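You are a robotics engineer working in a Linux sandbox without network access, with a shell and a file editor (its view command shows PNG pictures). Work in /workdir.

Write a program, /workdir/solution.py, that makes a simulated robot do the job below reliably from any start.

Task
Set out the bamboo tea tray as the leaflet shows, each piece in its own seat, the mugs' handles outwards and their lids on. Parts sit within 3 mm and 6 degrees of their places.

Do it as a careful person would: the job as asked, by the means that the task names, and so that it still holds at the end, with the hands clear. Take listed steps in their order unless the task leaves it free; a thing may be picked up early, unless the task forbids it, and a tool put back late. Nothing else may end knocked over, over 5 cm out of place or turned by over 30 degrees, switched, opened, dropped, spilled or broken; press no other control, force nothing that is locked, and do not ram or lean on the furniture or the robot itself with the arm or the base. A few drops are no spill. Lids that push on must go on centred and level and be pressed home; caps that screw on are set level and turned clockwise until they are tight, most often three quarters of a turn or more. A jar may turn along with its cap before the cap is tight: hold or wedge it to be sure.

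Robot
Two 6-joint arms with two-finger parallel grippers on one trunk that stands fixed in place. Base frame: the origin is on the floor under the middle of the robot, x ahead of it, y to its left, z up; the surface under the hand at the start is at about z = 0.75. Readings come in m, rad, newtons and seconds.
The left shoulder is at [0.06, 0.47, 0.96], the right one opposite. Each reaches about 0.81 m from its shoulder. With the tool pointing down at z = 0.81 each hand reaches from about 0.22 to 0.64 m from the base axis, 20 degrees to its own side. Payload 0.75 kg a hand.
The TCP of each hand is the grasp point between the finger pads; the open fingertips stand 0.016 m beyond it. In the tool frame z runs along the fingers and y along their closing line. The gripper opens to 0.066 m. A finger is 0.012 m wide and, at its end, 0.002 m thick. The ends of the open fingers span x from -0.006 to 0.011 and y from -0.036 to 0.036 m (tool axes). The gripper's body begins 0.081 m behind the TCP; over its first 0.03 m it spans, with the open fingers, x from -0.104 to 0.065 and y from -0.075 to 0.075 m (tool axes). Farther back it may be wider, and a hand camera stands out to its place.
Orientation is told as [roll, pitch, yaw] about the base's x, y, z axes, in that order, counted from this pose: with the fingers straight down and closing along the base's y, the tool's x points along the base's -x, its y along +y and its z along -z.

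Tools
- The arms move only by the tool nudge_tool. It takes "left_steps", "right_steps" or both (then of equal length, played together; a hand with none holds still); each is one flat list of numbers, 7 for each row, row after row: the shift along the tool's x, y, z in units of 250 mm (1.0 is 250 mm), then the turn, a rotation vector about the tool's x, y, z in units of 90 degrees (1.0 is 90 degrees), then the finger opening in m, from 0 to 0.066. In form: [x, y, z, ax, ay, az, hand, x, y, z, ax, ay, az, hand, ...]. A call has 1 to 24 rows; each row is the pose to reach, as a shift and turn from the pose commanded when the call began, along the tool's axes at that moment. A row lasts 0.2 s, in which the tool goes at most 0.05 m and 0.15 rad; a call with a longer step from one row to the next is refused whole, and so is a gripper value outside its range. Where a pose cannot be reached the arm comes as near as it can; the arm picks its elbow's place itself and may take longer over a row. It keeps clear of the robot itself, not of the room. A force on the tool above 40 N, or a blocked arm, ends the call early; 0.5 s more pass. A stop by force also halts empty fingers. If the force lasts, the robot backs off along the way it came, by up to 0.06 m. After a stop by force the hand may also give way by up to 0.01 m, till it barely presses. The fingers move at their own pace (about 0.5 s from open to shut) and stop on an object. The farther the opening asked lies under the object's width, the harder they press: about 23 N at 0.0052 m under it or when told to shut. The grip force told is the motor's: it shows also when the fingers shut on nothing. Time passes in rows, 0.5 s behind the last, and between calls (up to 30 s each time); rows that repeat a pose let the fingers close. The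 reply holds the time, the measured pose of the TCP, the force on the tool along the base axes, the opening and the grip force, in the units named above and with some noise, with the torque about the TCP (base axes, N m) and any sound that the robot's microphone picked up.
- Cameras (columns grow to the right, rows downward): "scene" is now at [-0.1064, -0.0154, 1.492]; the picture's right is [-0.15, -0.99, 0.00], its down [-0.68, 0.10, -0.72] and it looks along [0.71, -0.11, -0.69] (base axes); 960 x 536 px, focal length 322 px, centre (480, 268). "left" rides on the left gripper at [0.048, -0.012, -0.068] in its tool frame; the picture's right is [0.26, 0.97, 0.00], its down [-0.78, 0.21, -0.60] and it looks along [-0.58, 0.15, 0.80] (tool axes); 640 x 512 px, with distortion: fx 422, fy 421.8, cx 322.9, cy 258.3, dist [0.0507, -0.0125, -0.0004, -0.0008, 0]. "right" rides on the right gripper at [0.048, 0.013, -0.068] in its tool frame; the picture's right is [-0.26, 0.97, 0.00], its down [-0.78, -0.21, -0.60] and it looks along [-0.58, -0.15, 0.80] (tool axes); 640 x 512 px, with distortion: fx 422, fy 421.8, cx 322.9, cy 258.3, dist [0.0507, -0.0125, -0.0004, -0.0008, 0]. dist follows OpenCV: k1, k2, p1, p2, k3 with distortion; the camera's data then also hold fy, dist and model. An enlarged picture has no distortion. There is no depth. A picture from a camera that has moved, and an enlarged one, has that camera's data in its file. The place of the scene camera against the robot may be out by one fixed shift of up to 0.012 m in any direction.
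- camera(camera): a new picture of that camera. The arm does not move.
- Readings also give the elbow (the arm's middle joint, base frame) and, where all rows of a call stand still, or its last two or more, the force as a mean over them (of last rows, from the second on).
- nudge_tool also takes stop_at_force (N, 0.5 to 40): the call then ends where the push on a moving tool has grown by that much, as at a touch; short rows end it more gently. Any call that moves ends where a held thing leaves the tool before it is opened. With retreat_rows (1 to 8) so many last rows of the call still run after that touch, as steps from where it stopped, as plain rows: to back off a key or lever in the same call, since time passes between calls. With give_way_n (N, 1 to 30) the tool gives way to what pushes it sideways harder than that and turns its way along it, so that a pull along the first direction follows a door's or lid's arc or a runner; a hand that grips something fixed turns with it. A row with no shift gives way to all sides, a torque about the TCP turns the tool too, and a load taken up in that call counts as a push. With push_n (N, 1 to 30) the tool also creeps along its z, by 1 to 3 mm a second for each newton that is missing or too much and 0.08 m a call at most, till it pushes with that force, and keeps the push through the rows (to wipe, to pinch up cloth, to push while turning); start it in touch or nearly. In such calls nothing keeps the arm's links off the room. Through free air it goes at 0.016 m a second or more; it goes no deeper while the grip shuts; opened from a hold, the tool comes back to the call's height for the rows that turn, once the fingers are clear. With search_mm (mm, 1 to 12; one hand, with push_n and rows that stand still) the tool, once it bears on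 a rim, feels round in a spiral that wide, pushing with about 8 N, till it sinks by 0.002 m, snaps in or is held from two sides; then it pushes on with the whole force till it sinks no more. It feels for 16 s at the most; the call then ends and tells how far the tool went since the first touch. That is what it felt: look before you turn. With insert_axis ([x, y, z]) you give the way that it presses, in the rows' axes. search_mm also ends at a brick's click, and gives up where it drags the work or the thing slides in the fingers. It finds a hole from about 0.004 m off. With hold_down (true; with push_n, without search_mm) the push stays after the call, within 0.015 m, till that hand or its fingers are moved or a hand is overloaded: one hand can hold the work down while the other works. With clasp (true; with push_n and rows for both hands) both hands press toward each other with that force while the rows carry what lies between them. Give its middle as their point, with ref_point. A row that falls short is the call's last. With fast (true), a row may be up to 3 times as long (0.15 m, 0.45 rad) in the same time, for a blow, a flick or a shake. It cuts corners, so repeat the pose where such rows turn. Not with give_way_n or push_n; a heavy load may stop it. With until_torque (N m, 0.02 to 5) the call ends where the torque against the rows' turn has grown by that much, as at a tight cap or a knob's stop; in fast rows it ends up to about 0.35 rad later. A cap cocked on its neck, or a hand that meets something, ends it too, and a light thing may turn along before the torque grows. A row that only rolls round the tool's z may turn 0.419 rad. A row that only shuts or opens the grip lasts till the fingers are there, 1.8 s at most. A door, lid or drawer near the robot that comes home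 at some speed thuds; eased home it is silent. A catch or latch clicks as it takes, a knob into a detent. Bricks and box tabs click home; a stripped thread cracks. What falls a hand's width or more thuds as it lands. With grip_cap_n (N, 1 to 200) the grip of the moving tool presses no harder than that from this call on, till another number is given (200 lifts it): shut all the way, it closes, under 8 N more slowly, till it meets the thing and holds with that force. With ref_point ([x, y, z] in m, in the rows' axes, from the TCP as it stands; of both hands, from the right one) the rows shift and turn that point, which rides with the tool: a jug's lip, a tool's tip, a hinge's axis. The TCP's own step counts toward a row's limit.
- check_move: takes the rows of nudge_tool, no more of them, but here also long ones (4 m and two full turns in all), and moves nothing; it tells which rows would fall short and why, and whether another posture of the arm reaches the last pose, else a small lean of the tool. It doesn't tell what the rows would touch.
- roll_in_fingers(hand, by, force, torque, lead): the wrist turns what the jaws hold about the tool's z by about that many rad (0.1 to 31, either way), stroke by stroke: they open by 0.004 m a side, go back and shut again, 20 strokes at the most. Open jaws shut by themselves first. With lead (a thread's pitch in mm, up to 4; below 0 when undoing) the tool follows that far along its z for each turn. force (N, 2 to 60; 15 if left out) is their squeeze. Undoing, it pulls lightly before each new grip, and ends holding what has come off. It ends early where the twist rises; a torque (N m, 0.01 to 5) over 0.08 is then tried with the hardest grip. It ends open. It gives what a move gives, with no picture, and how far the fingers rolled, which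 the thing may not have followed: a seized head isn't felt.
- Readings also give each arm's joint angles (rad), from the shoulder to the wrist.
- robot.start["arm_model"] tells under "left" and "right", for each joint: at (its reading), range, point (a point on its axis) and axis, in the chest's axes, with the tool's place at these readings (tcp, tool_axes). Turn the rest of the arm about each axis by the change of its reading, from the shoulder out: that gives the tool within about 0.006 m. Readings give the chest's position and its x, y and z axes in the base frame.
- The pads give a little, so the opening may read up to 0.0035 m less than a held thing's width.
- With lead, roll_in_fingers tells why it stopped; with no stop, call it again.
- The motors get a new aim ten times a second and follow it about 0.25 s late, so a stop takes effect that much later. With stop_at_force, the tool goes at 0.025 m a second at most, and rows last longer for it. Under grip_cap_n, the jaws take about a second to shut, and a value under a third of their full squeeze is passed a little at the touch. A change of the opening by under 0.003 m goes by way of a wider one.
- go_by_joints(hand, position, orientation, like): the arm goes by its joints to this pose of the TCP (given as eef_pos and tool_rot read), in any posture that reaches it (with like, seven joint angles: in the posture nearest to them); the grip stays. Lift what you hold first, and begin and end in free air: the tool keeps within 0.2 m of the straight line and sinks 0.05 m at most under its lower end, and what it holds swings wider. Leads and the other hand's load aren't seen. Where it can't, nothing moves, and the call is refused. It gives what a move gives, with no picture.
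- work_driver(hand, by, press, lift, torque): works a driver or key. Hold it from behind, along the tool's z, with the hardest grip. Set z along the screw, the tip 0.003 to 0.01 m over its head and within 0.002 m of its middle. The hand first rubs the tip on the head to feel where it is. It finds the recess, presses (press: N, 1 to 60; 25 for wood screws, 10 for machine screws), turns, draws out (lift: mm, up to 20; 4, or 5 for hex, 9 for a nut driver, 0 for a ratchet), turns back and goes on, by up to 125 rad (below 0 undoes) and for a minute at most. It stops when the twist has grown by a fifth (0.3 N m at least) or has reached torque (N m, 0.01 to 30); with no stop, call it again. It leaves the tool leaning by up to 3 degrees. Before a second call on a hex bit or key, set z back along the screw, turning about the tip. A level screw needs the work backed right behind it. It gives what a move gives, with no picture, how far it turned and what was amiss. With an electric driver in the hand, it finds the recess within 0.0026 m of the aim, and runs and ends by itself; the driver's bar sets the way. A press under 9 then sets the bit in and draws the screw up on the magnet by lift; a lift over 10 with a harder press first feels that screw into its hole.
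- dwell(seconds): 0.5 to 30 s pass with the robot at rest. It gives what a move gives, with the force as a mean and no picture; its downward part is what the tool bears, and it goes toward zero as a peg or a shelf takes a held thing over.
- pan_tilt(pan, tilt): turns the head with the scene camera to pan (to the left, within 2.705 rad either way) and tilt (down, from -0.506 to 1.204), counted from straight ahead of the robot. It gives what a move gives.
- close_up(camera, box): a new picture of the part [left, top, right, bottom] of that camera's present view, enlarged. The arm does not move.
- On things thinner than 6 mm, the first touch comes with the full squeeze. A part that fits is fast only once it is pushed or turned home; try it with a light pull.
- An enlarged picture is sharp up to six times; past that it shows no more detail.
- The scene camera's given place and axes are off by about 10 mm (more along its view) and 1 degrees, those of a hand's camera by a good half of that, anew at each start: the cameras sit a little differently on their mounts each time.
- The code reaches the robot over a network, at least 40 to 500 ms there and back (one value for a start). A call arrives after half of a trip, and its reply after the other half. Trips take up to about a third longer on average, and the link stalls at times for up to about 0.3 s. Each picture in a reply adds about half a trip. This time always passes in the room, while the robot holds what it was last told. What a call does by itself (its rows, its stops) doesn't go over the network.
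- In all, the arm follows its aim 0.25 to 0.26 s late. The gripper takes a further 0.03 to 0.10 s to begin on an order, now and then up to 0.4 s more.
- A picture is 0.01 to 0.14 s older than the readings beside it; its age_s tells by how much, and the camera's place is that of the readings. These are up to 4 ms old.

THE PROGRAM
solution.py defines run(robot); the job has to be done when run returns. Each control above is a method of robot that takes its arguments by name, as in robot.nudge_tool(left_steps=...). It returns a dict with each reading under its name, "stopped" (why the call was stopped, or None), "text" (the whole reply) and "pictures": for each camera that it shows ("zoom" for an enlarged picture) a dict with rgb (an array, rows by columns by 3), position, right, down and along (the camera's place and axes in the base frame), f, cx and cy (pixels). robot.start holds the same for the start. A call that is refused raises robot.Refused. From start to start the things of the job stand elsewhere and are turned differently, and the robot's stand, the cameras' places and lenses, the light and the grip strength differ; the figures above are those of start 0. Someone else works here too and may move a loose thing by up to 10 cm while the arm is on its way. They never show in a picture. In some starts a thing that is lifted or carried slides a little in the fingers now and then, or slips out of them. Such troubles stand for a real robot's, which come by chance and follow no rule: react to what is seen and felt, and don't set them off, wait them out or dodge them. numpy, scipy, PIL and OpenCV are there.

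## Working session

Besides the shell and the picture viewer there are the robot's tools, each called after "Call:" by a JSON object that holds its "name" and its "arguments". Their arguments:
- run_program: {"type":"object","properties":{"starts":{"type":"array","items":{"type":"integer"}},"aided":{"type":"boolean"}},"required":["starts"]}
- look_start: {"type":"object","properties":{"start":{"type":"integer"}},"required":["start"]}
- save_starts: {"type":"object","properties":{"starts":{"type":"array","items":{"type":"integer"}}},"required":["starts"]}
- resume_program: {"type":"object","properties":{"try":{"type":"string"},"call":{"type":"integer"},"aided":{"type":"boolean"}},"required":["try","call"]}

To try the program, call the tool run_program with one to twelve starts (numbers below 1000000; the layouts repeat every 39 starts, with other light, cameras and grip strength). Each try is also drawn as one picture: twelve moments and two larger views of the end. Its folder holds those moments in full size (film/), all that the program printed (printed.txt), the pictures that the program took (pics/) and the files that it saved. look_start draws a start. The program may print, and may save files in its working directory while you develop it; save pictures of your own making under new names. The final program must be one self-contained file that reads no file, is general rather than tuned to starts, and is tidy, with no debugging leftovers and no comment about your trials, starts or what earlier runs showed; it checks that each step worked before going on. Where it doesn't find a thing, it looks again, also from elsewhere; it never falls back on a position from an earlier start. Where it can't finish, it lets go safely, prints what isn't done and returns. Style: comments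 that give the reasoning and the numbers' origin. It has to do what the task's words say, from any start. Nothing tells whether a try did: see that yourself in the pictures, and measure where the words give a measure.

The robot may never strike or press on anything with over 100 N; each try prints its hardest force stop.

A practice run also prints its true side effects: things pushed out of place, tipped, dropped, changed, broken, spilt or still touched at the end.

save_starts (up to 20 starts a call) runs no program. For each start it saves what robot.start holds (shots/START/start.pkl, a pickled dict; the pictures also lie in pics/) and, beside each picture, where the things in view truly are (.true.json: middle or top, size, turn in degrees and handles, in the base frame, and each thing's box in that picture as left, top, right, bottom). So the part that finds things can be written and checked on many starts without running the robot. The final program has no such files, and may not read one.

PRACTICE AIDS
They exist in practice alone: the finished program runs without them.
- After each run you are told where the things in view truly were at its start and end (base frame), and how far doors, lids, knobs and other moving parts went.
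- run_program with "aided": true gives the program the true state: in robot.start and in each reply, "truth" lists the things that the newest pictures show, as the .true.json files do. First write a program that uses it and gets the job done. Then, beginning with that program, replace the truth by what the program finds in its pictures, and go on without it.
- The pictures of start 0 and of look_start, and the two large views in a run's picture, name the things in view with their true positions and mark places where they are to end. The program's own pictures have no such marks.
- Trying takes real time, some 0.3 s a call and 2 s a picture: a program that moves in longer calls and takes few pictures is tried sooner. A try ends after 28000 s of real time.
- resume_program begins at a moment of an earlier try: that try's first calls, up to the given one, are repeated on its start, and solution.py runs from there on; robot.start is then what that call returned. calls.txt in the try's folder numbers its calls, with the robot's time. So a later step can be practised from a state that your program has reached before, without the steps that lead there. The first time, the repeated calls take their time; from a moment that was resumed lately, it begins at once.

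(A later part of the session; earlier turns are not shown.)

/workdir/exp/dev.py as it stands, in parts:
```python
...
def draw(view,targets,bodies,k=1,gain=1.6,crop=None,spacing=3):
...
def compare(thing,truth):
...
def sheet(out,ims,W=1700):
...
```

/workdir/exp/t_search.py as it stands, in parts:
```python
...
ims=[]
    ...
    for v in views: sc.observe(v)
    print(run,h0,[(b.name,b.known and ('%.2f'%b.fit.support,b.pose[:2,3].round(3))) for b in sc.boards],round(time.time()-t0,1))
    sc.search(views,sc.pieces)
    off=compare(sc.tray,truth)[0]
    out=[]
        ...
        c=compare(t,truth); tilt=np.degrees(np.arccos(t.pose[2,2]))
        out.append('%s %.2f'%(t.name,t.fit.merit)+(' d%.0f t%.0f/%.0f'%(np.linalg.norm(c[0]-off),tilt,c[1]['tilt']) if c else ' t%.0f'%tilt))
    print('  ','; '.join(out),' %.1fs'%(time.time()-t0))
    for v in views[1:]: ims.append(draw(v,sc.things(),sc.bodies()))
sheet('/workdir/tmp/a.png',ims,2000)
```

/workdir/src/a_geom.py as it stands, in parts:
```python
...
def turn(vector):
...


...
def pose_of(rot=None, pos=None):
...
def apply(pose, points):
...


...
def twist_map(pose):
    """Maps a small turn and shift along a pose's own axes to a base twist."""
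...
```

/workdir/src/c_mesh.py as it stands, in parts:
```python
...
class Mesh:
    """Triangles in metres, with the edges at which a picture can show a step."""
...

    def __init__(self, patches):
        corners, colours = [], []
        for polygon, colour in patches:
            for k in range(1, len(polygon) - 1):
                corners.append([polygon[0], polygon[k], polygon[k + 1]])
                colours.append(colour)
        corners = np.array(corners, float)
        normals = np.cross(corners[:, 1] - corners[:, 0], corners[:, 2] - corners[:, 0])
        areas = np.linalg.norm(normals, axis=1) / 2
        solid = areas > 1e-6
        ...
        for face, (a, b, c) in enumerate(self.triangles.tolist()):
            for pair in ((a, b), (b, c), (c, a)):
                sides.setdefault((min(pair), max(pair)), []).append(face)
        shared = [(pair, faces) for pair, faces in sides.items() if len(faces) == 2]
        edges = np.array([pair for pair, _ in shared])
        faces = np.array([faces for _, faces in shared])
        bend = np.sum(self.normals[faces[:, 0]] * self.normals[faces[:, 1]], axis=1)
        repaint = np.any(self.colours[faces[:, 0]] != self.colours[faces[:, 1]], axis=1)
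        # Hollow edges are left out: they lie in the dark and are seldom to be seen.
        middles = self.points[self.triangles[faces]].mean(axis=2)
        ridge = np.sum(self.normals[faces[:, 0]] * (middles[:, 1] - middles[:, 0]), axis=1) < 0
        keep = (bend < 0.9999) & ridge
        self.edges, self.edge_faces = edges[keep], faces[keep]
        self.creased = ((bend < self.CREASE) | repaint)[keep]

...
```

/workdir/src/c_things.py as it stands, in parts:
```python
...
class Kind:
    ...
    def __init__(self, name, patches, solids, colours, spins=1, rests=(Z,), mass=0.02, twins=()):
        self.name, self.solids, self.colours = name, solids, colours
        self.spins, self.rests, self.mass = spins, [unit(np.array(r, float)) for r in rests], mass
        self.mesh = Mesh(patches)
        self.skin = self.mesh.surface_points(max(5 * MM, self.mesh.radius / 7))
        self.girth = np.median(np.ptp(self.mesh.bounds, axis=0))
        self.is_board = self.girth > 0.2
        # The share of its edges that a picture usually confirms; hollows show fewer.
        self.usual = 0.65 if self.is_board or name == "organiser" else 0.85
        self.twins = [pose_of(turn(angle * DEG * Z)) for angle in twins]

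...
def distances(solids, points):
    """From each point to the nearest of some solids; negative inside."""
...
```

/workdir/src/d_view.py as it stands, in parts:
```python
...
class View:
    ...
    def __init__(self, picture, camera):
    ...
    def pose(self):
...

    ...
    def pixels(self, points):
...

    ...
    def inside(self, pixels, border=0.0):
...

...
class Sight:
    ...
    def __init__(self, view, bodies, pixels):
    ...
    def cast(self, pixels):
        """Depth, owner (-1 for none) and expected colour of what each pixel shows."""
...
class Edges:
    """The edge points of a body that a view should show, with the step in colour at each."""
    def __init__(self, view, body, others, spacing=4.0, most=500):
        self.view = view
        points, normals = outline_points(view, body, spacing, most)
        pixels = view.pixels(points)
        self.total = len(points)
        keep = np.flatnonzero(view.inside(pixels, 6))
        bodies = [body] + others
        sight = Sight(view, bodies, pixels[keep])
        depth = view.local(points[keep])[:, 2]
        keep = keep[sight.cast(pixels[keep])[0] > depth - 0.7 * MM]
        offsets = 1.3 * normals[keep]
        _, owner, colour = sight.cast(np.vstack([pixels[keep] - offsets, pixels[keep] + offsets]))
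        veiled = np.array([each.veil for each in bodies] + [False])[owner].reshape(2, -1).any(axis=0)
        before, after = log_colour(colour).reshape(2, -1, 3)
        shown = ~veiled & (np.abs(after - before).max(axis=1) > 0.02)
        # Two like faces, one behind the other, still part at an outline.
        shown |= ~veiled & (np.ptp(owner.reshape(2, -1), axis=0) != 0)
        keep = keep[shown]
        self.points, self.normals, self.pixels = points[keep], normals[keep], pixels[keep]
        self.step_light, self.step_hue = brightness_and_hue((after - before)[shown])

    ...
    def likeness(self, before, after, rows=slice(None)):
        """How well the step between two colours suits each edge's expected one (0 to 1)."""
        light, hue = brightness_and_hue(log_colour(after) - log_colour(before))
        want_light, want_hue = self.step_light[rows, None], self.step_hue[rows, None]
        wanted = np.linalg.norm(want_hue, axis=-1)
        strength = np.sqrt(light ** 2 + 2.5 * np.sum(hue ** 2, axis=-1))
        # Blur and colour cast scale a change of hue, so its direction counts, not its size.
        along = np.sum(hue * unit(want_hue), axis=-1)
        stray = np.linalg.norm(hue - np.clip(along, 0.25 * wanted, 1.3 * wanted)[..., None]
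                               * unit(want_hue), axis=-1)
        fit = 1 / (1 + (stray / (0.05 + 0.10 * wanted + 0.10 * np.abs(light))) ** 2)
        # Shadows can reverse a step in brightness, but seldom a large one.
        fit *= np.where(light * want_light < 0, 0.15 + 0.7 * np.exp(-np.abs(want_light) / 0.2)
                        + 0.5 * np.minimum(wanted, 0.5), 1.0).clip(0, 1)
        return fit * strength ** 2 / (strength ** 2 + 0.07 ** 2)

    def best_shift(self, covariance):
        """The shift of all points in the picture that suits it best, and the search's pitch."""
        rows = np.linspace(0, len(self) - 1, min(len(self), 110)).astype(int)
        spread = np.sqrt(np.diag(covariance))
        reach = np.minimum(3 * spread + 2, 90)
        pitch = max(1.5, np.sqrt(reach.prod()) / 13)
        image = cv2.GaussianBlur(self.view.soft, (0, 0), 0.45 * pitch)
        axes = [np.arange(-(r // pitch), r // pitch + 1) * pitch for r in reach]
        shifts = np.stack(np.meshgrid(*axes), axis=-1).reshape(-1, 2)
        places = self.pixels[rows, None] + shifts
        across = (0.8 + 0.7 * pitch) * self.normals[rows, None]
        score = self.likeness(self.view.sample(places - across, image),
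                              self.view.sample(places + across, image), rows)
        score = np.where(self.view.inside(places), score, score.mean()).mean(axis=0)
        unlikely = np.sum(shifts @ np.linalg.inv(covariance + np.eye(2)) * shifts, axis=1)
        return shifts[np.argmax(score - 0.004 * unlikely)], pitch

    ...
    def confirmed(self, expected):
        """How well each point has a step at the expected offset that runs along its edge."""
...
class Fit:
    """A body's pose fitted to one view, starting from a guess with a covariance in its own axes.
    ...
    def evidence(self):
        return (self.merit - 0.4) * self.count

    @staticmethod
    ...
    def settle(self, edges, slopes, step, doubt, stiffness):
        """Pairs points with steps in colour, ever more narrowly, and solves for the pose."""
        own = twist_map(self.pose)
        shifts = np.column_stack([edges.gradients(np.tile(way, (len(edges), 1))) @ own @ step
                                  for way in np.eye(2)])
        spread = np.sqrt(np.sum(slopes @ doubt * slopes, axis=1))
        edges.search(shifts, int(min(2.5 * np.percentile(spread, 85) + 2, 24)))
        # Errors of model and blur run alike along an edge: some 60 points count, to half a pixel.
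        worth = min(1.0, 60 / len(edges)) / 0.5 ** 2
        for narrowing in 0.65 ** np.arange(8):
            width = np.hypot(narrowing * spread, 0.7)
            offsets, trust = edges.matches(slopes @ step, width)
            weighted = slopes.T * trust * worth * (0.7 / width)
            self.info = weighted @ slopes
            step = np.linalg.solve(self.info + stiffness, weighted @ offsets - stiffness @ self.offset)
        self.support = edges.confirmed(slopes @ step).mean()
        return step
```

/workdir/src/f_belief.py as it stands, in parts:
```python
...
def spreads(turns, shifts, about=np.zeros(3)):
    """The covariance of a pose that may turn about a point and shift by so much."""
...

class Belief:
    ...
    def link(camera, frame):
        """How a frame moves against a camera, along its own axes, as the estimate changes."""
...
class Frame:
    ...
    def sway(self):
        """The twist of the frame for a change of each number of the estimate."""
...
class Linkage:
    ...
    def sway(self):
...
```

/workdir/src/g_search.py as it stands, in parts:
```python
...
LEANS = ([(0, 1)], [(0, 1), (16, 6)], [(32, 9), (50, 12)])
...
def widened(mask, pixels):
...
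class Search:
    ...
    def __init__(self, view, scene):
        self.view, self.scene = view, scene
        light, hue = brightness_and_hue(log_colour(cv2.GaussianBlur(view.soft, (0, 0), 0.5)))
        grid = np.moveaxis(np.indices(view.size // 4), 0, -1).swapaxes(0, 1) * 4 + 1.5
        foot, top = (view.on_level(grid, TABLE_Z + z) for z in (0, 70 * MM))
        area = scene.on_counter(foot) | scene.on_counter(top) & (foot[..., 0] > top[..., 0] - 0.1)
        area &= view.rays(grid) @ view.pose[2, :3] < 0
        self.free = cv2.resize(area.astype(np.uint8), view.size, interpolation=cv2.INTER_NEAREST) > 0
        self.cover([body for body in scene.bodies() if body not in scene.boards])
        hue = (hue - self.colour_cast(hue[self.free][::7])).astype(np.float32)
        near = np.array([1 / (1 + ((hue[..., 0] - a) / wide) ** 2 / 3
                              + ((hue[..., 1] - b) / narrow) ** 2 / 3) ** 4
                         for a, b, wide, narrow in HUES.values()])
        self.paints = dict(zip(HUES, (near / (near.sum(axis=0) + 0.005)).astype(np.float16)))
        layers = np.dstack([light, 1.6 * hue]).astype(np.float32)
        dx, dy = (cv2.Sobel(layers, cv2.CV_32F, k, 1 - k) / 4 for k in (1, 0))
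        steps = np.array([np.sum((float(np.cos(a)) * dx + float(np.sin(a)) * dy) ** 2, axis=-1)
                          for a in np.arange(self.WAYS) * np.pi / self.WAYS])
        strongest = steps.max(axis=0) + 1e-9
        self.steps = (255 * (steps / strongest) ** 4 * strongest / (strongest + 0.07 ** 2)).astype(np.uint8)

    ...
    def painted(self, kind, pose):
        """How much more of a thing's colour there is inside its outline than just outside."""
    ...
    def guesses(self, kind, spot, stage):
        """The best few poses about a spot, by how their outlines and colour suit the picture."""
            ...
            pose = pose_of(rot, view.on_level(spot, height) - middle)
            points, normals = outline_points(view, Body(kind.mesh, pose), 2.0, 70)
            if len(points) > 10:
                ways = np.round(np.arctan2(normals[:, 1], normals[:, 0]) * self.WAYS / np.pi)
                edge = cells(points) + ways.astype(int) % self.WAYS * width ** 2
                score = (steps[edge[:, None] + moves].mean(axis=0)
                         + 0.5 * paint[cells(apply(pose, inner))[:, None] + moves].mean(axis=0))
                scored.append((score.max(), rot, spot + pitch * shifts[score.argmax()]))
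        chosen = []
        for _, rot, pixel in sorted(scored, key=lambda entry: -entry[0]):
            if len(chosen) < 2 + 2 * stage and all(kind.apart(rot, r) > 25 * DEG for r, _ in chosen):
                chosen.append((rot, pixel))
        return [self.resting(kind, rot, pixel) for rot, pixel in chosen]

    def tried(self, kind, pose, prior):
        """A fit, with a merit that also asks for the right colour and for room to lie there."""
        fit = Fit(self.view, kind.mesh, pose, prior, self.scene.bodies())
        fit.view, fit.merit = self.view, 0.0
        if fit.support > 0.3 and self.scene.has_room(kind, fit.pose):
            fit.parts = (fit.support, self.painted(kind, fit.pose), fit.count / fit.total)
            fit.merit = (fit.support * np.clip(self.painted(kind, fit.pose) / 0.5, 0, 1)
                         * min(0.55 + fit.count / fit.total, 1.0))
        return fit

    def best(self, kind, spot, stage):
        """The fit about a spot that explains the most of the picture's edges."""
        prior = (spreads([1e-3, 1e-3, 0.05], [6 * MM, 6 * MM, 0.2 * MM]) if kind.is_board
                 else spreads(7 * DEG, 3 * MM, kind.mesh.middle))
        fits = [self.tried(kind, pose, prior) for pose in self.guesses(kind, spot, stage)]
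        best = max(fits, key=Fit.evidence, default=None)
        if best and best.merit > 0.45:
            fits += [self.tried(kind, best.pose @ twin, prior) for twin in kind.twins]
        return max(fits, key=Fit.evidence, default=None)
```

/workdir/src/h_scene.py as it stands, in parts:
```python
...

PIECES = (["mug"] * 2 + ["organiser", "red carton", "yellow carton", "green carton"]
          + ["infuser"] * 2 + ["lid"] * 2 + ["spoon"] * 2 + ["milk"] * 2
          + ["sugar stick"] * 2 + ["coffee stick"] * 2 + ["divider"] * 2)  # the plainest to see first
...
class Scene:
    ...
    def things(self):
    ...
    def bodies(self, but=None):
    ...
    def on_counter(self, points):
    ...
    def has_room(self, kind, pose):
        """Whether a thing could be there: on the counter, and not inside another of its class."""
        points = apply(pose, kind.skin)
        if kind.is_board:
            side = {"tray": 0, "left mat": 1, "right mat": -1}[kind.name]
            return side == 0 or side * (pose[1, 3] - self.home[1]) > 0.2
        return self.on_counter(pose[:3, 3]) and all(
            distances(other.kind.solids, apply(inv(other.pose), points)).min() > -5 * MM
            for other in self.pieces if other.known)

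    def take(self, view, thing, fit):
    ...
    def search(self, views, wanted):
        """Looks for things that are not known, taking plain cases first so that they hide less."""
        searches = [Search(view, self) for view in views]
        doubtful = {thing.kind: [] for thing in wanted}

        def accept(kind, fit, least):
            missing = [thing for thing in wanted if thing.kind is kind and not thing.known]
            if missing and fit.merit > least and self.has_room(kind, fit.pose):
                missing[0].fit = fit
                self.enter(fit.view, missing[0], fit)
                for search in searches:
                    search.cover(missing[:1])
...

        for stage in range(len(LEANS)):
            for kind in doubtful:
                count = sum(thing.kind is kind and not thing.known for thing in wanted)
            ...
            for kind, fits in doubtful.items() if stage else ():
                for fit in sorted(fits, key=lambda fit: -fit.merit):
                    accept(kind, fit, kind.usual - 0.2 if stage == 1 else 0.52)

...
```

```bash
cd /workdir && python3 - <<'EOF'
s=open('/workdir/src/g_search.py').read()
s=s.replace('''        chosen = []
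        for _, rot, pixel in sorted(scored, key=lambda entry: -entry[0]):
''','''        scored.sort(key=lambda entry: -entry[0])
        chosen = [(rot, pixel) for _, rot, pixel in scored if rot[2, 2] > 0.9][:1]
        for _, rot, pixel in scored:
''')
s=s.replace('''        fit = Fit(self.view, kind.mesh, pose, prior, self.scene.bodies())
''','''        link = np.linalg.solve(twist_map(pose), self.view.camera.sway())
        if not self.scene.tray.known:  # till then the camera's own place is in doubt too
            prior = prior + link @ self.scene.belief.cov @ link.T
        fit = Fit(self.view, kind.mesh, pose, prior, self.scene.bodies())
''')
s=s.replace('''        prior = (spreads([1e-3, 1e-3, 0.05], [6 * MM, 6 * MM, 0.2 * MM]) if kind.is_board
                 else spreads(7 * DEG, 3 * MM, kind.mesh.middle))
        fits = [self.tried(kind, pose, prior) for pose in self.guesses(kind, spot, stage)]
''','''        prior = spreads(7 * DEG, 3 * MM, kind.mesh.middle)
        if kind.is_board:
            prior = spreads([0.005, 0.005, 0.04], [8 * MM, 8 * MM, 2 * MM])
        elif stage == 0:
            prior = spreads(np.array([1.5, 1.5, 7]) * DEG, np.array([3, 3, 1.5]) * MM, kind.mesh.middle)
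        fits = [self.tried(kind, pose, prior) for pose in self.guesses(kind, spot, stage)]
''')
open('/workdir/src/g_search.py','w').write(s)
s=open('/workdir/src/d_view.py').read()
s=s.replace('''        return (self.merit - 0.4) * self.count
''','''        """How much of the picture a found thing explains; most things stand upright."""
        return (self.merit - 0.35) * self.count * (1.3 if self.pose[2, 2] > 0.85 else 1.0)
''')
open('/workdir/src/d_view.py','w').write(s)
s=open('/workdir/src/h_scene.py').read()
s=s.replace('''        return self.on_counter(pose[:3, 3]) and all(
            distances(other.kind.solids, apply(inv(other.pose), points)).min() > -5 * MM
            for other in self.pieces if other.known)
''','''        gaps = [distances(other.kind.solids, apply(inv(other.pose), points))
                for other in self.pieces if other.known]
        return self.on_counter(pose[:3, 3]) and all(gap.min() > -6 * MM and np.mean(gap < 2 * MM) < 0.25
                                                    for gap in gaps)
''')
s=s.replace('''        for stage in range(len(LEANS)):
            for kind in doubtful:''','''        for stage in (0, 0, 1, 2):
            for kind in doubtful:''')
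s=s.replace('''                for fit in sorted(fits, key=lambda fit: -fit.merit):
                    accept''','''                for fit in sorted(fits, key=Fit.evidence, reverse=True):
                    accept''')
s=s.replace('''PIECES = (["mug"] * 2 + ["organiser", "red carton", "yellow carton", "green carton"]
''','''PIECES = (["red carton", "yellow carton", "green carton", "mug", "mug", "organiser"]
''')
open('/workdir/src/h_scene.py','w').write(s)
s=open('/workdir/exp/t_search.py').read()
s=s.replace("out.append('%s %.2f'%(t.name,t.fit.merit)","out.append('%s %.2f'%(t.name[:3],t.fit.merit)").replace("off=compare(sc.tray,truth)[0]","tt=[t for t in truth if 'bamboo' in t['name']][0]; G=sc.tray.pose@inv(pose_of(turn((tt['yaw']+90)*DEG*Z),[*tt['centre'][:2],0.75])); truth=[dict(t,centre=apply(G,np.array(t['centre']))) for t in truth]; off=0")
s=s.replace("[(b.name,b.known and ('%.2f'%b.fit.support,b.pose[:2,3].round(3))) for b in sc.boards]","[b.known and '%.2f'%b.fit.support for b in sc.boards]").replace("sheet('/workdir/tmp/a.png',","sheet('/workdir/tmp/%s.png'%os.environ.get('O','a'),")
open('/workdir/exp/t_search.py','w').write(s)
EOF
export OMP_NUM_THREADS=1 OPENBLAS_NUM_THREADS=1; (O=b python3 exp/t_search.py 007_start{0,5,9,11,14} > tmp/o1.txt) & python3 exp/t_search.py 007_start{17,18} 005_start{2,3,15} > tmp/o2.txt; wait; cat tmp/o1.txt tmp/o2.txt
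```

```text
007_start0 [ 0.534 -0.001  0.766] ['0.84', '0.63', '0.69'] 5.5
   red 0.85 d2 t0/0; yel 0.85 d2 t93/90; gre 0.93 t0; mug 0.95 d1 t0/0; mug 0.91 d3 t10/10; org 0.56 d2 t0/0; inf 0.85 d2 t0/0; inf 0.76 d3 t19/19; lid 0.76 d5 t9/0; lid 0.77 d3 t140/20; spo 0.91 d5 t2/0; spo 0.76 d4 t3/0; mil 0.85 d2 t1/0; mil 0.81 d2 t1/0; sug 0.94 t1; sug 0.88 t1; cof 0.91 t0; cof 0.94 t1; div 0.84 d1 t1/0; div 0.78 d405 t126/0  22.7s
007_start5 [0.559 0.081 0.766] ['0.84', '0.67', '0.73'] 5.1
   red 0.84 d3 t0/0; yel 0.85 d2 t1/0; gre 0.86 t0; mug 0.96 d2 t0/0; mug 0.92 d3 t0/0; org 0.63 d2 t1/0; inf 0.94 d1 t0/0; inf 0.77 d1 t0/0; lid 0.77 d5 t7/0; lid 0.79 d3 t17/17; spo 0.99 d8 t33/33; spo 0.53 d588 t170/0; mil 0.86 d2 t1/0; mil 0.94 d2 t22/24; sug 0.87 t1; sug 0.92 t0; cof 0.87 t0; cof 0.87 t0; div 0.69 d1 t0/0; MISSING divider  26.2s
007_start9 [ 0.406 -0.019  0.766] ['0.85', '0.71', '0.68'] 4.1
   red 0.81 d1 t1/0; yel 0.81 d5 t1/0; gre 0.88 t0; mug 0.92 d1 t9/10; mug 0.95 d1 t0/0; org 0.67 d2 t0/0; inf 0.86 d2 t0/0; inf 0.75 d1 t0/0; lid 0.89 d2 t1/0; lid 0.81 d12 t153/0; spo 0.80 d2 t1/0; spo 0.79 d2 t0/0; mil 0.93 d1 t1/0; mil 0.54 d8 t124/79; sug 0.94 t0; sug 0.91 t0; cof 0.90 t0; cof 0.91 t1; div 0.87 d1 t1/0; div 0.77 d404 t129/0  23.3s
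007_start11 [0.472 0.014 0.766] ['0.87', '0.64', '0.68'] 4.7
   red 0.91 d3 t3/0; yel 0.90 d1 t0/0; gre 0.77 t0; mug 0.96 d2 t10/10; mug 0.89 d1 t13/13; org 0.71 d1 t0/0; inf 0.77 d1 t0/0; inf 0.74 d2 t0/0; lid 0.89 d1 t1/1; lid 0.83 d2 t1/0; spo 0.77 d2 t2/0; spo 0.90 d1 t1/0; mil 0.97 d1 t0/0; mil 0.93 d2 t0/0; sug 0.86 t0; sug 0.90 t0; cof 0.90 t0; cof 0.86 t0; div 0.86 d1 t1/0; div 0.95 d399 t115/0  20.1s
007_start14 [ 0.509 -0.091  0.766] ['0.81', '0.79', '0.67'] 4.3
   red 0.84 d3 t0/0; yel 0.82 d4 t1/0; gre 0.70 t5; mug 0.98 d2 t1/1; mug 0.95 d5 t47/48; org 0.67 d3 t0/0; inf 0.92 d1 t0/0; inf 0.73 d1 t0/0; lid 0.88 d2 t0/0; lid 0.77 d2 t5/0; spo 0.82 d2 t1/0; spo 0.95 d6 t2/8; mil 0.89 d1 t0/0; mil 0.84 d1 t1/0; sug 0.93 t0; sug 0.93 t0; cof 0.89 t0; cof 0.85 t0; div 0.78 d1 t1/0; div 0.93 d402 t110/0  25.1s
007_start17 [ 0.374 -0.067  0.766] ['0.87', '0.59', '0.67'] 6.2
   red 0.89 d5 t0/0; yel 0.81 d5 t0/0; gre 0.88 t1; mug 0.95 d1 t0/0; mug 0.96 d2 t0/0; org 0.66 d3 t0/0; inf 0.80 d2 t0/0; inf 0.70 d2 t0/0; lid 0.86 d2 t0/0; lid 0.78 d1 t0/0; spo 0.82 d2 t1/0; spo 0.81 d5 t1/0; mil 0.91 d2 t1/0; mil 1.00 d2 t0/0; sug 0.94 t0; sug 0.95 t0; cof 0.89 t0; cof 0.87 t0; div 0.82 d1 t1/0; div 0.96 d394 t86/0  22.8s
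007_start18 [0.466 0.028 0.766] ['0.84', '0.62', '0.73'] 5.0
   red 0.93 d5 t0/0; yel 0.80 d4 t0/0; gre 0.90 t0; mug 0.95 d1 t0/0; mug 0.97 d1 t0/0; org 0.63 d2 t0/0; inf 0.77 d1 t0/0; inf 0.80 d2 t0/0; lid 0.90 d2 t0/0; lid 0.72 d2 t6/0; spo 0.80 d3 t1/0; spo 0.85 d1 t1/0; mil 0.90 d1 t0/0; mil 0.92 d1 t1/0; sug 0.94 t0; sug 0.94 t0; cof 0.88 t0; cof 0.85 t0; div 0.85 d1 t1/0; MISSING divider  20.6s
005_start2 [ 0.427 -0.034  0.766] ['0.75', '0.65', '0.64'] 9.2
   red 0.95 d5 t0/0; yel 0.87 d5 t0/0; gre 0.84 t0; mug 0.94 d34 t0/0; mug 0.93 d1 t0/0; org 0.71 d3 t0/0; inf 0.79 d1 t0/0; inf 0.86 d1 t0/0; lid 0.91 d1 t0/0; MISSING lid; spo 0.85 d3 t1/0; spo 0.81 d2 t0/0; mil 0.89 d1 t1/0; MISSING milk; sug 0.90 t0; sug 0.90 t0; cof 0.86 t1; cof 0.84 t1; div 0.85 d1 t2/0; MISSING divider  26.4s
005_start3 [ 0.448 -0.074  0.766] ['0.81', '0.69', '0.66'] 5.1
   red 0.93 d3 t0/0; yel 0.96 d4 t0/0; gre 0.95 t0; mug 0.96 d1 t0/0; mug 0.95 d1 t0/0; org 0.73 d2 t0/0; inf 0.79 d2 t0/0; inf 0.86 d2 t0/0; lid 0.87 d1 t0/0; lid 0.71 d3 t5/14; spo 0.89 d1 t2/0; spo 0.72 d1 t4/4; mil 0.88 d1 t1/0; mil 0.87 d1 t1/0; sug 0.93 t0; sug 0.91 t0; cof 0.90 t0; cof 0.91 t0; div 0.92 d1 t1/0; div 0.64 d1 t2/0  21.9s
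005_start15 [ 0.421 -0.043  0.766] ['0.75', '0.57', '0.60'] 4.3
   red 0.96 d4 t0/0; yel 0.68 d1 t0/0; gre 0.92 t0; mug 0.99 d1 t0/0; mug 0.75 d3 t1/0; org 0.75 d2 t0/0; inf 0.77 d2 t0/0; inf 0.78 d2 t0/0; lid 0.74 d2 t6/0; lid 0.65 d18 t87/21; spo 0.80 d3 t1/0; spo 0.80 d26 t154/4; mil 0.90 d1 t1/0; mil 0.83 d1 t21/21; sug 0.85 t0; sug 0.88 t0; cof 0.82 t1; cof 0.85 t1; div 0.92 d1 t2/0; MISSING divider  21.0s
```

```bash
cd /workdir && python3 - <<'EOF'
s=open('/workdir/exp/t_search.py').read()
s=s.replace("    for v in views[1:]: ims.append(draw(v,sc.things(),sc.bodies()))","""    if os.environ.get('K'):
        for t in sc.pieces:
            if t.known and t.name in os.environ['K'].split(','): ims.append(draw(t.fit.view,[t],sc.bodies(),k=3,crop=14,gain=1.9))
    else:
        for v in views[1:]: ims.append(draw(v,sc.things(),sc.bodies()))""")
open('/workdir/exp/t_search.py','w').write(s)
EOF
export OMP_NUM_THREADS=1 OPENBLAS_NUM_THREADS=1; (O=b K=lid,spoon,milk python3 exp/t_search.py 007_start{0,9} > tmp/o1.txt) & K=lid,spoon,mug O=c python3 exp/t_search.py 005_start{2,15} > tmp/o2.txt; wait; python3 -c "
exec(open('/workdir/exp/dev.py').read()); import cv2,numpy as np; sheet('tmp/a.png',[cv2.imread('tmp/b.png'),cv2.imread('tmp/c.png')],2000)"
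```

```text
(no output)
```

View /workdir/tmp/a.png

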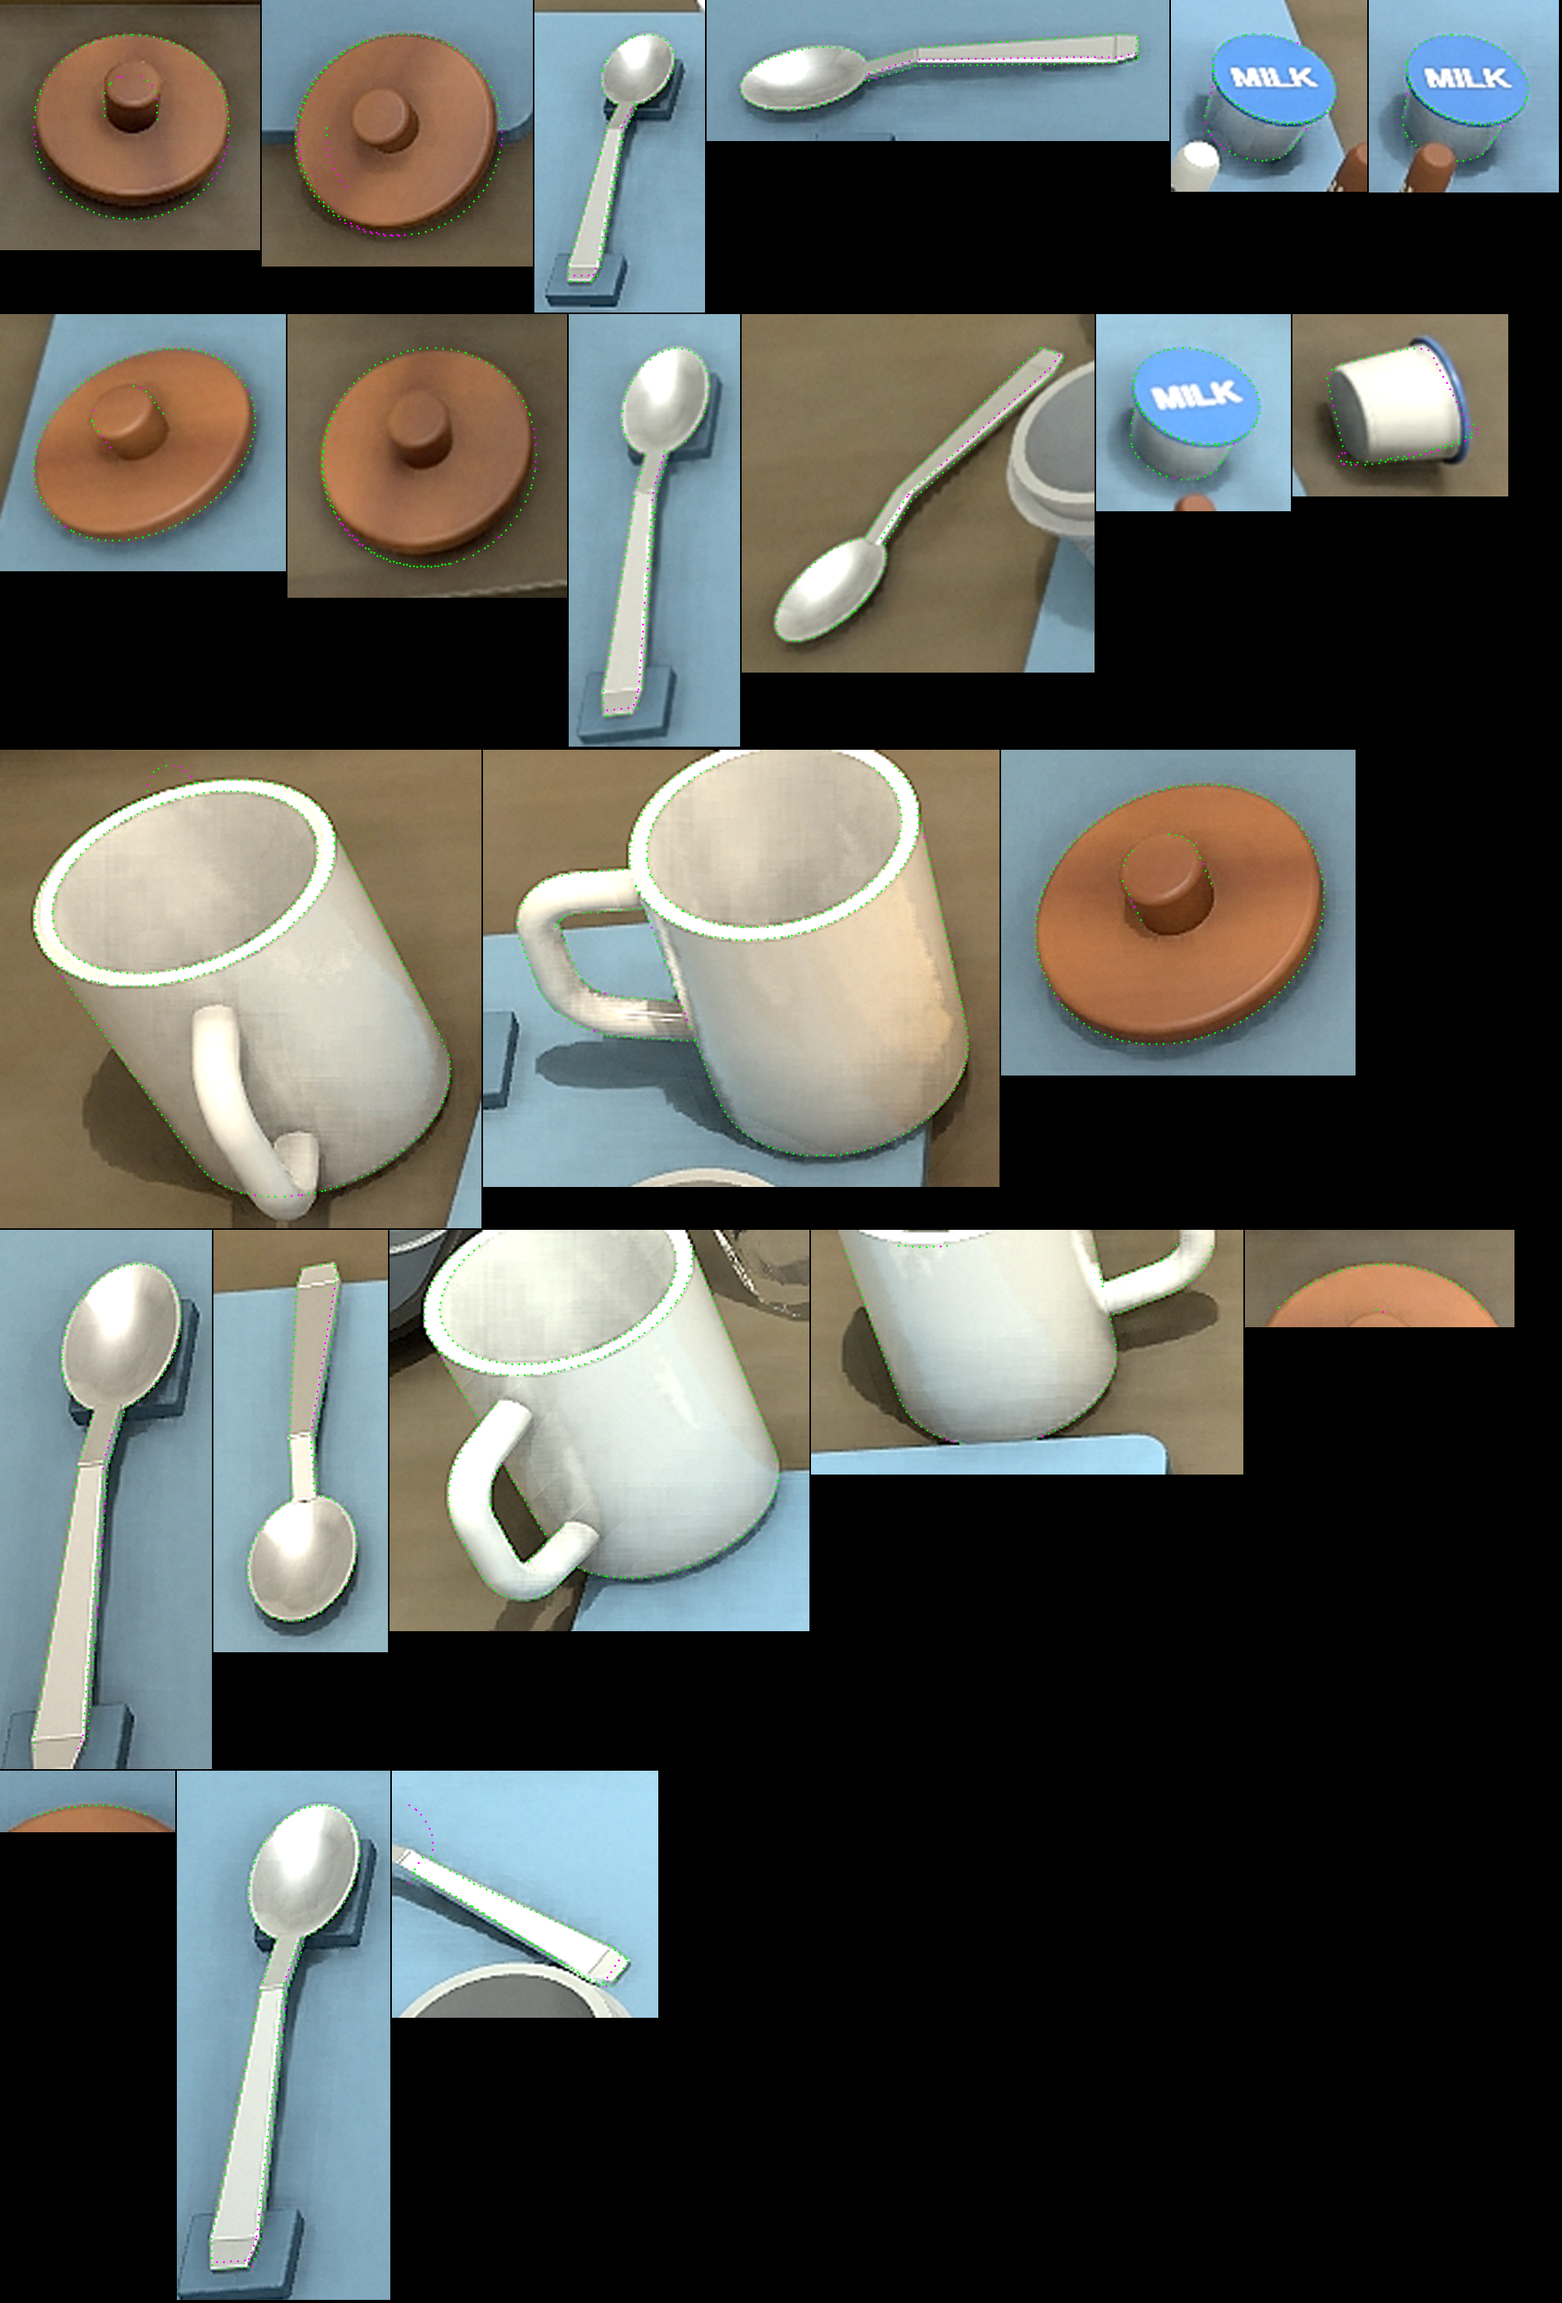

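```bash
cd /workdir && python3 - <<'EOF'
s=open('/workdir/src/d_view.py').read()
a=s.index("        fit = 1 / (1 + (stray"); b=s.index("    def best_shift")
s=s[:a]+'''        fit = 1 / (1 + (stray / (0.05 + 0.10 * wanted + 0.10 * np.abs(light))) ** 2)
        # Where the hue must change, that tells an edge from a shadow's.  Elsewhere the
        # brightness has to do: shade can reverse its step, but seldom a large one.
        by_hue = np.clip(wanted / 0.1 - 0.8, 0, 1)
        sign = np.where(light * want_light < 0, 0.15 + 0.7 * np.exp(-np.abs(want_light) / 0.2), 1.0)
        fit *= (by_hue * np.clip(along / (0.3 * wanted + 1e-6), 0.1, 1) * (0.7 + 0.3 * sign)
                + (1 - by_hue) * sign)
        return fit * strength ** 2 / (strength ** 2 + 0.07 ** 2)

'''+s[b:]
s=s.replace("        _, owner, colour = sight.cast(np.vstack","        depth, owner, colour = sight.cast(np.vstack")
s=s.replace("        shown |= ~veiled & (np.ptp(owner.reshape(2, -1), axis=0) != 0)","        shown |= ~veiled & (np.ptp(np.minimum(depth, 9).reshape(2, -1), axis=0) > 5 * MM)")
s=s.replace("        self.support = edges.confirmed(slopes @ step).mean()\n","        self.confirmed, self.pixels = edges.confirmed(slopes @ step), edges.pixels + shifts\n        self.support = self.confirmed.mean()\n")
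open('/workdir/src/d_view.py','w').write(s)
s=open('/workdir/src/c_mesh.py').read()
s=s.replace("    def __init__(self, patches):\n        corners, colours","    def __init__(self, patches, valleys=False):\n        corners, colours")
s=s.replace("        # Hollow edges are left out: they lie in the dark and are seldom to be seen.\n","        # Valleys mostly lie in the dark of a hollow, so they are left out unless asked for.\n")
s=s.replace("keep = (bend < 0.9999) & ridge","keep = (bend < 0.9999) & (ridge | valleys)")
open('/workdir/src/c_mesh.py','w').write(s)
s=open('/workdir/src/c_things.py').read()
s=s.replace("self.mesh = Mesh(patches)\n        self.skin","self.mesh = Mesh(patches, valleys=name == \"lid\")\n        self.skin")
open('/workdir/src/c_things.py','w').write(s)
s=open('/workdir/src/g_search.py').read()
s=s.replace('''        hue = (hue - self.colour_cast''','''        self.explained = np.zeros(self.free.shape, np.uint8)
        for board in scene.boards:
            if board.known:
                u, v = np.round(Edges(view, board, [], 2.0, 3000).pixels).astype(int).T
                self.explained[v, u] = 1
        self.explained = widened(self.explained, 2)
        hue = (hue - self.colour_cast''')
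s=s.replace('''            fit.parts = (fit.support, self.painted(kind, fit.pose), fit.count / fit.total)
            fit.merit = (fit.support * np.clip(self.painted(kind, fit.pose) / 0.5, 0, 1)
                         * min(0.55 + fit.count / fit.total, 1.0))
''','''            u, v = np.round(fit.pixels).clip(0, self.view.size - 1).astype(int).T
            fresh = 1 - np.average(self.explained[v, u], weights=fit.confirmed)
            whole = self.view.inside(self.view.pixels(apply(fit.pose, kind.skin))).mean()
            fit.parts = (fit.support, self.painted(kind, fit.pose), fit.count / fit.total, fresh, whole)
            fit.merit = fit.support * np.prod(np.clip(
                [self.painted(kind, fit.pose) / kind.plain, 0.55 + fit.count / fit.total,
                 1.4 * fresh, 0.1 + whole + 0.4 * kind.is_board], 0, 1))
''')
open('/workdir/src/g_search.py','w').write(s)
s=open('/workdir/src/c_things.py').read()
s=s.replace('''        self.twins = [''','''        self.plain = 0.25 if name == "divider" else 0.5  # edge-on, a divider shows little colour
        self.twins = [''')
open('/workdir/src/c_things.py','w').write(s)
EOF
export OMP_NUM_THREADS=1 OPENBLAS_NUM_THREADS=1; (O=b K=lid,spoon,milk,divider python3 exp/t_search.py 007_start{0,5,9,11,14} > tmp/o1.txt) & python3 exp/t_search.py 007_start{17,18} 005_start{2,3,15} > tmp/o2.txt; wait; cat tmp/o1.txt tmp/o2.txt
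```

```text
007_start0 [ 0.534 -0.001  0.766] ['0.84', '0.62', '0.67'] 5.8
   red 0.85 d2 t0/0; yel 0.85 d2 t93/90; gre 0.73 t0; mug 0.95 d1 t0/0; mug 0.91 d4 t10/10; org 0.69 d1 t88/0; inf 0.85 d2 t0/0; inf 0.76 d3 t19/19; lid 0.70 d1 t20/20; lid 0.63 d11 t2/0; spo 0.75 d1 t2/0; spo 0.91 d5 t2/0; mil 0.85 d2 t1/0; mil 0.81 d2 t1/0; sug 0.80 t0; sug 0.88 t1; cof 0.92 t0; cof 0.93 t1; div 0.97 d1 t1/0; div 0.63 d1 t1/0  30.9s
007_start5 [0.559 0.081 0.766] ['0.84', '0.64', '0.71'] 5.1
   red 0.57 d3 t1/0; yel 0.87 d3 t1/0; gre 0.56 t0; mug 0.95 d2 t0/0; mug 0.92 d3 t0/0; org 0.78 d4 t179/0; inf 0.93 d1 t0/0; inf 0.76 d1 t0/0; lid 0.88 d5 t18/17; lid 0.66 d4 t8/0; spo 0.98 d8 t33/33; MISSING spoon; mil 0.85 d2 t1/0; mil 0.93 d2 t22/24; sug 0.88 t1; sug 0.89 t0; cof 0.90 t0; cof 0.87 t0; div 0.69 d1 t1/0; div 0.69 d1 t0/0  31.0s
007_start9 [ 0.406 -0.019  0.766] ['0.84', '0.69', '0.65'] 4.1
   red 0.81 d1 t1/0; yel 0.82 d5 t1/0; gre 0.89 t0; mug 0.87 d1 t9/10; mug 0.93 d1 t0/0; org 0.88 d2 t87/0; inf 0.77 d1 t0/0; inf 0.87 d2 t0/0; lid 0.83 d2 t1/0; lid 0.67 d8 t10/0; spo 0.80 d3 t1/0; spo 0.79 d2 t0/0; mil 0.92 d1 t1/0; mil 0.75 d2 t82/79; sug 0.93 t0; sug 0.92 t0; cof 0.91 t0; cof 0.91 t1; div 0.87 d1 t1/0; div 0.91 d1 t1/0  12.1s
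007_start11 [0.472 0.014 0.766] ['0.87', '0.64', '0.66'] 5.5
   red 0.91 d3 t3/0; yel 0.91 d1 t0/0; gre 0.78 t0; mug 0.86 d2 t13/13; mug 0.89 d5 t11/10; org 0.66 d29 t152/0; inf 0.78 d1 t0/0; inf 0.74 d2 t0/0; lid 0.87 d1 t1/1; lid 0.83 d2 t1/0; spo 0.77 d2 t2/0; spo 0.89 d1 t1/0; mil 0.93 d1 t0/0; mil 0.90 d2 t0/0; sug 0.90 t0; sug 0.65 t0; cof 0.90 t0; cof 0.87 t0; div 0.86 d1 t1/0; div 0.68 d1 t1/0  21.2s
007_start14 [ 0.509 -0.091  0.766] ['0.80', '0.76', '0.65'] 5.4
   red 0.68 d4 t0/0; yel 0.81 d3 t1/0; gre 0.73 t4; mug 0.98 d2 t1/1; mug 0.79 d8 t143/48; org 0.82 d6 t179/0; inf 0.88 d1 t0/0; inf 0.72 d1 t0/0; lid 0.83 d1 t1/0; lid 0.74 d3 t0/0; spo 0.83 d2 t1/0; spo 0.95 d6 t5/8; mil 0.92 d1 t0/0; mil 0.83 d1 t1/0; sug 0.80 t0; sug 0.93 t0; cof 0.89 t0; cof 0.85 t0; div 0.79 d1 t1/0; div 0.93 d1 t1/0  25.8s
007_start17 [ 0.374 -0.067  0.766] ['0.87', '0.57', '0.64'] 6.1
   red 0.90 d5 t0/0; yel 0.81 d5 t0/0; gre 0.79 t1; mug 0.94 d1 t0/0; mug 0.95 d2 t0/0; org 0.92 d6 t180/0; inf 0.78 d1 t0/0; inf 0.72 d2 t0/0; lid 0.85 d2 t0/0; lid 0.81 d1 t0/0; spo 0.82 d2 t1/0; spo 0.80 d7 t1/0; mil 0.93 d2 t1/0; mil 0.98 d2 t0/0; sug 0.82 t0; sug 0.95 t0; cof 0.88 t0; cof 0.86 t0; div 0.81 d1 t1/0; div 0.84 d2 t2/0  16.0s
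007_start18 [0.466 0.028 0.766] ['0.83', '0.61', '0.71'] 4.3
   red 0.93 d5 t0/0; yel 0.80 d4 t0/0; gre 0.89 t0; mug 0.95 d1 t0/0; mug 0.96 d1 t0/0; org 0.58 d1 t9/0; inf 0.79 d1 t0/0; inf 0.80 d2 t0/0; lid 0.87 d1 t0/0; lid 0.67 d3 t0/0; spo 0.80 d2 t1/0; spo 0.85 d1 t1/0; mil 0.87 d2 t0/0; mil 0.92 d1 t0/0; sug 0.94 t0; sug 0.94 t0; cof 0.87 t0; cof 0.83 t0; div 0.87 d1 t1/0; div 0.75 d1 t1/0  15.5s
005_start2 [ 0.427 -0.034  0.766] ['0.73', '0.60', '0.62'] 5.2
   red 0.94 d5 t0/0; yel 0.87 d5 t0/0; gre 0.72 t0; mug 0.96 d1 t0/0; mug 0.93 d1 t0/0; org 0.94 d6 t180/0; inf 0.77 d1 t0/0; inf 0.86 d1 t0/0; lid 0.86 d1 t0/0; MISSING lid; spo 0.85 d3 t1/0; spo 0.81 d2 t0/0; mil 0.81 d1 t0/0; MISSING milk; sug 0.89 t0; sug 0.90 t0; cof 0.85 t1; cof 0.83 t1; div 0.85 d1 t2/0; div 0.77 d1 t2/0  18.4s
005_start3 [ 0.448 -0.074  0.766] ['0.80', '0.67', '0.65'] 3.0
   red 0.95 d3 t0/0; yel 0.96 d4 t0/0; gre 0.74 t0; mug 0.95 d1 t0/0; mug 0.93 d1 t0/0; org 0.88 d1 t87/0; inf 0.80 d1 t0/0; inf 0.85 d2 t0/0; lid 0.81 d1 t0/0; MISSING lid; spo 0.89 d1 t2/0; spo 0.72 d1 t4/4; mil 0.90 d1 t1/0; mil 0.85 d1 t1/0; sug 0.80 t0; sug 0.91 t0; cof 0.89 t0; cof 0.90 t0; div 0.92 d1 t1/0; div 0.90 d1 t2/0  14.6s
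005_start15 [ 0.421 -0.043  0.766] ['0.75', '0.54', '0.59'] 4.3
   red 0.97 d5 t0/0; MISSING yellow carton; gre 0.92 t0; mug 0.98 d1 t0/0; mug 0.88 d1 t0/0; org 0.55 d2 t0/0; inf 0.77 d2 t0/0; inf 0.78 d2 t0/0; MISSING lid; MISSING lid; spo 0.80 d3 t1/0; spo 0.71 d1 t4/4; mil 0.89 d1 t1/0; mil 0.82 d1 t21/21; sug 0.86 t0; sug 0.90 t0; cof 0.81 t1; cof 0.84 t1; div 0.92 d1 t1/0; div 0.66 d1 t2/0  19.7s
```

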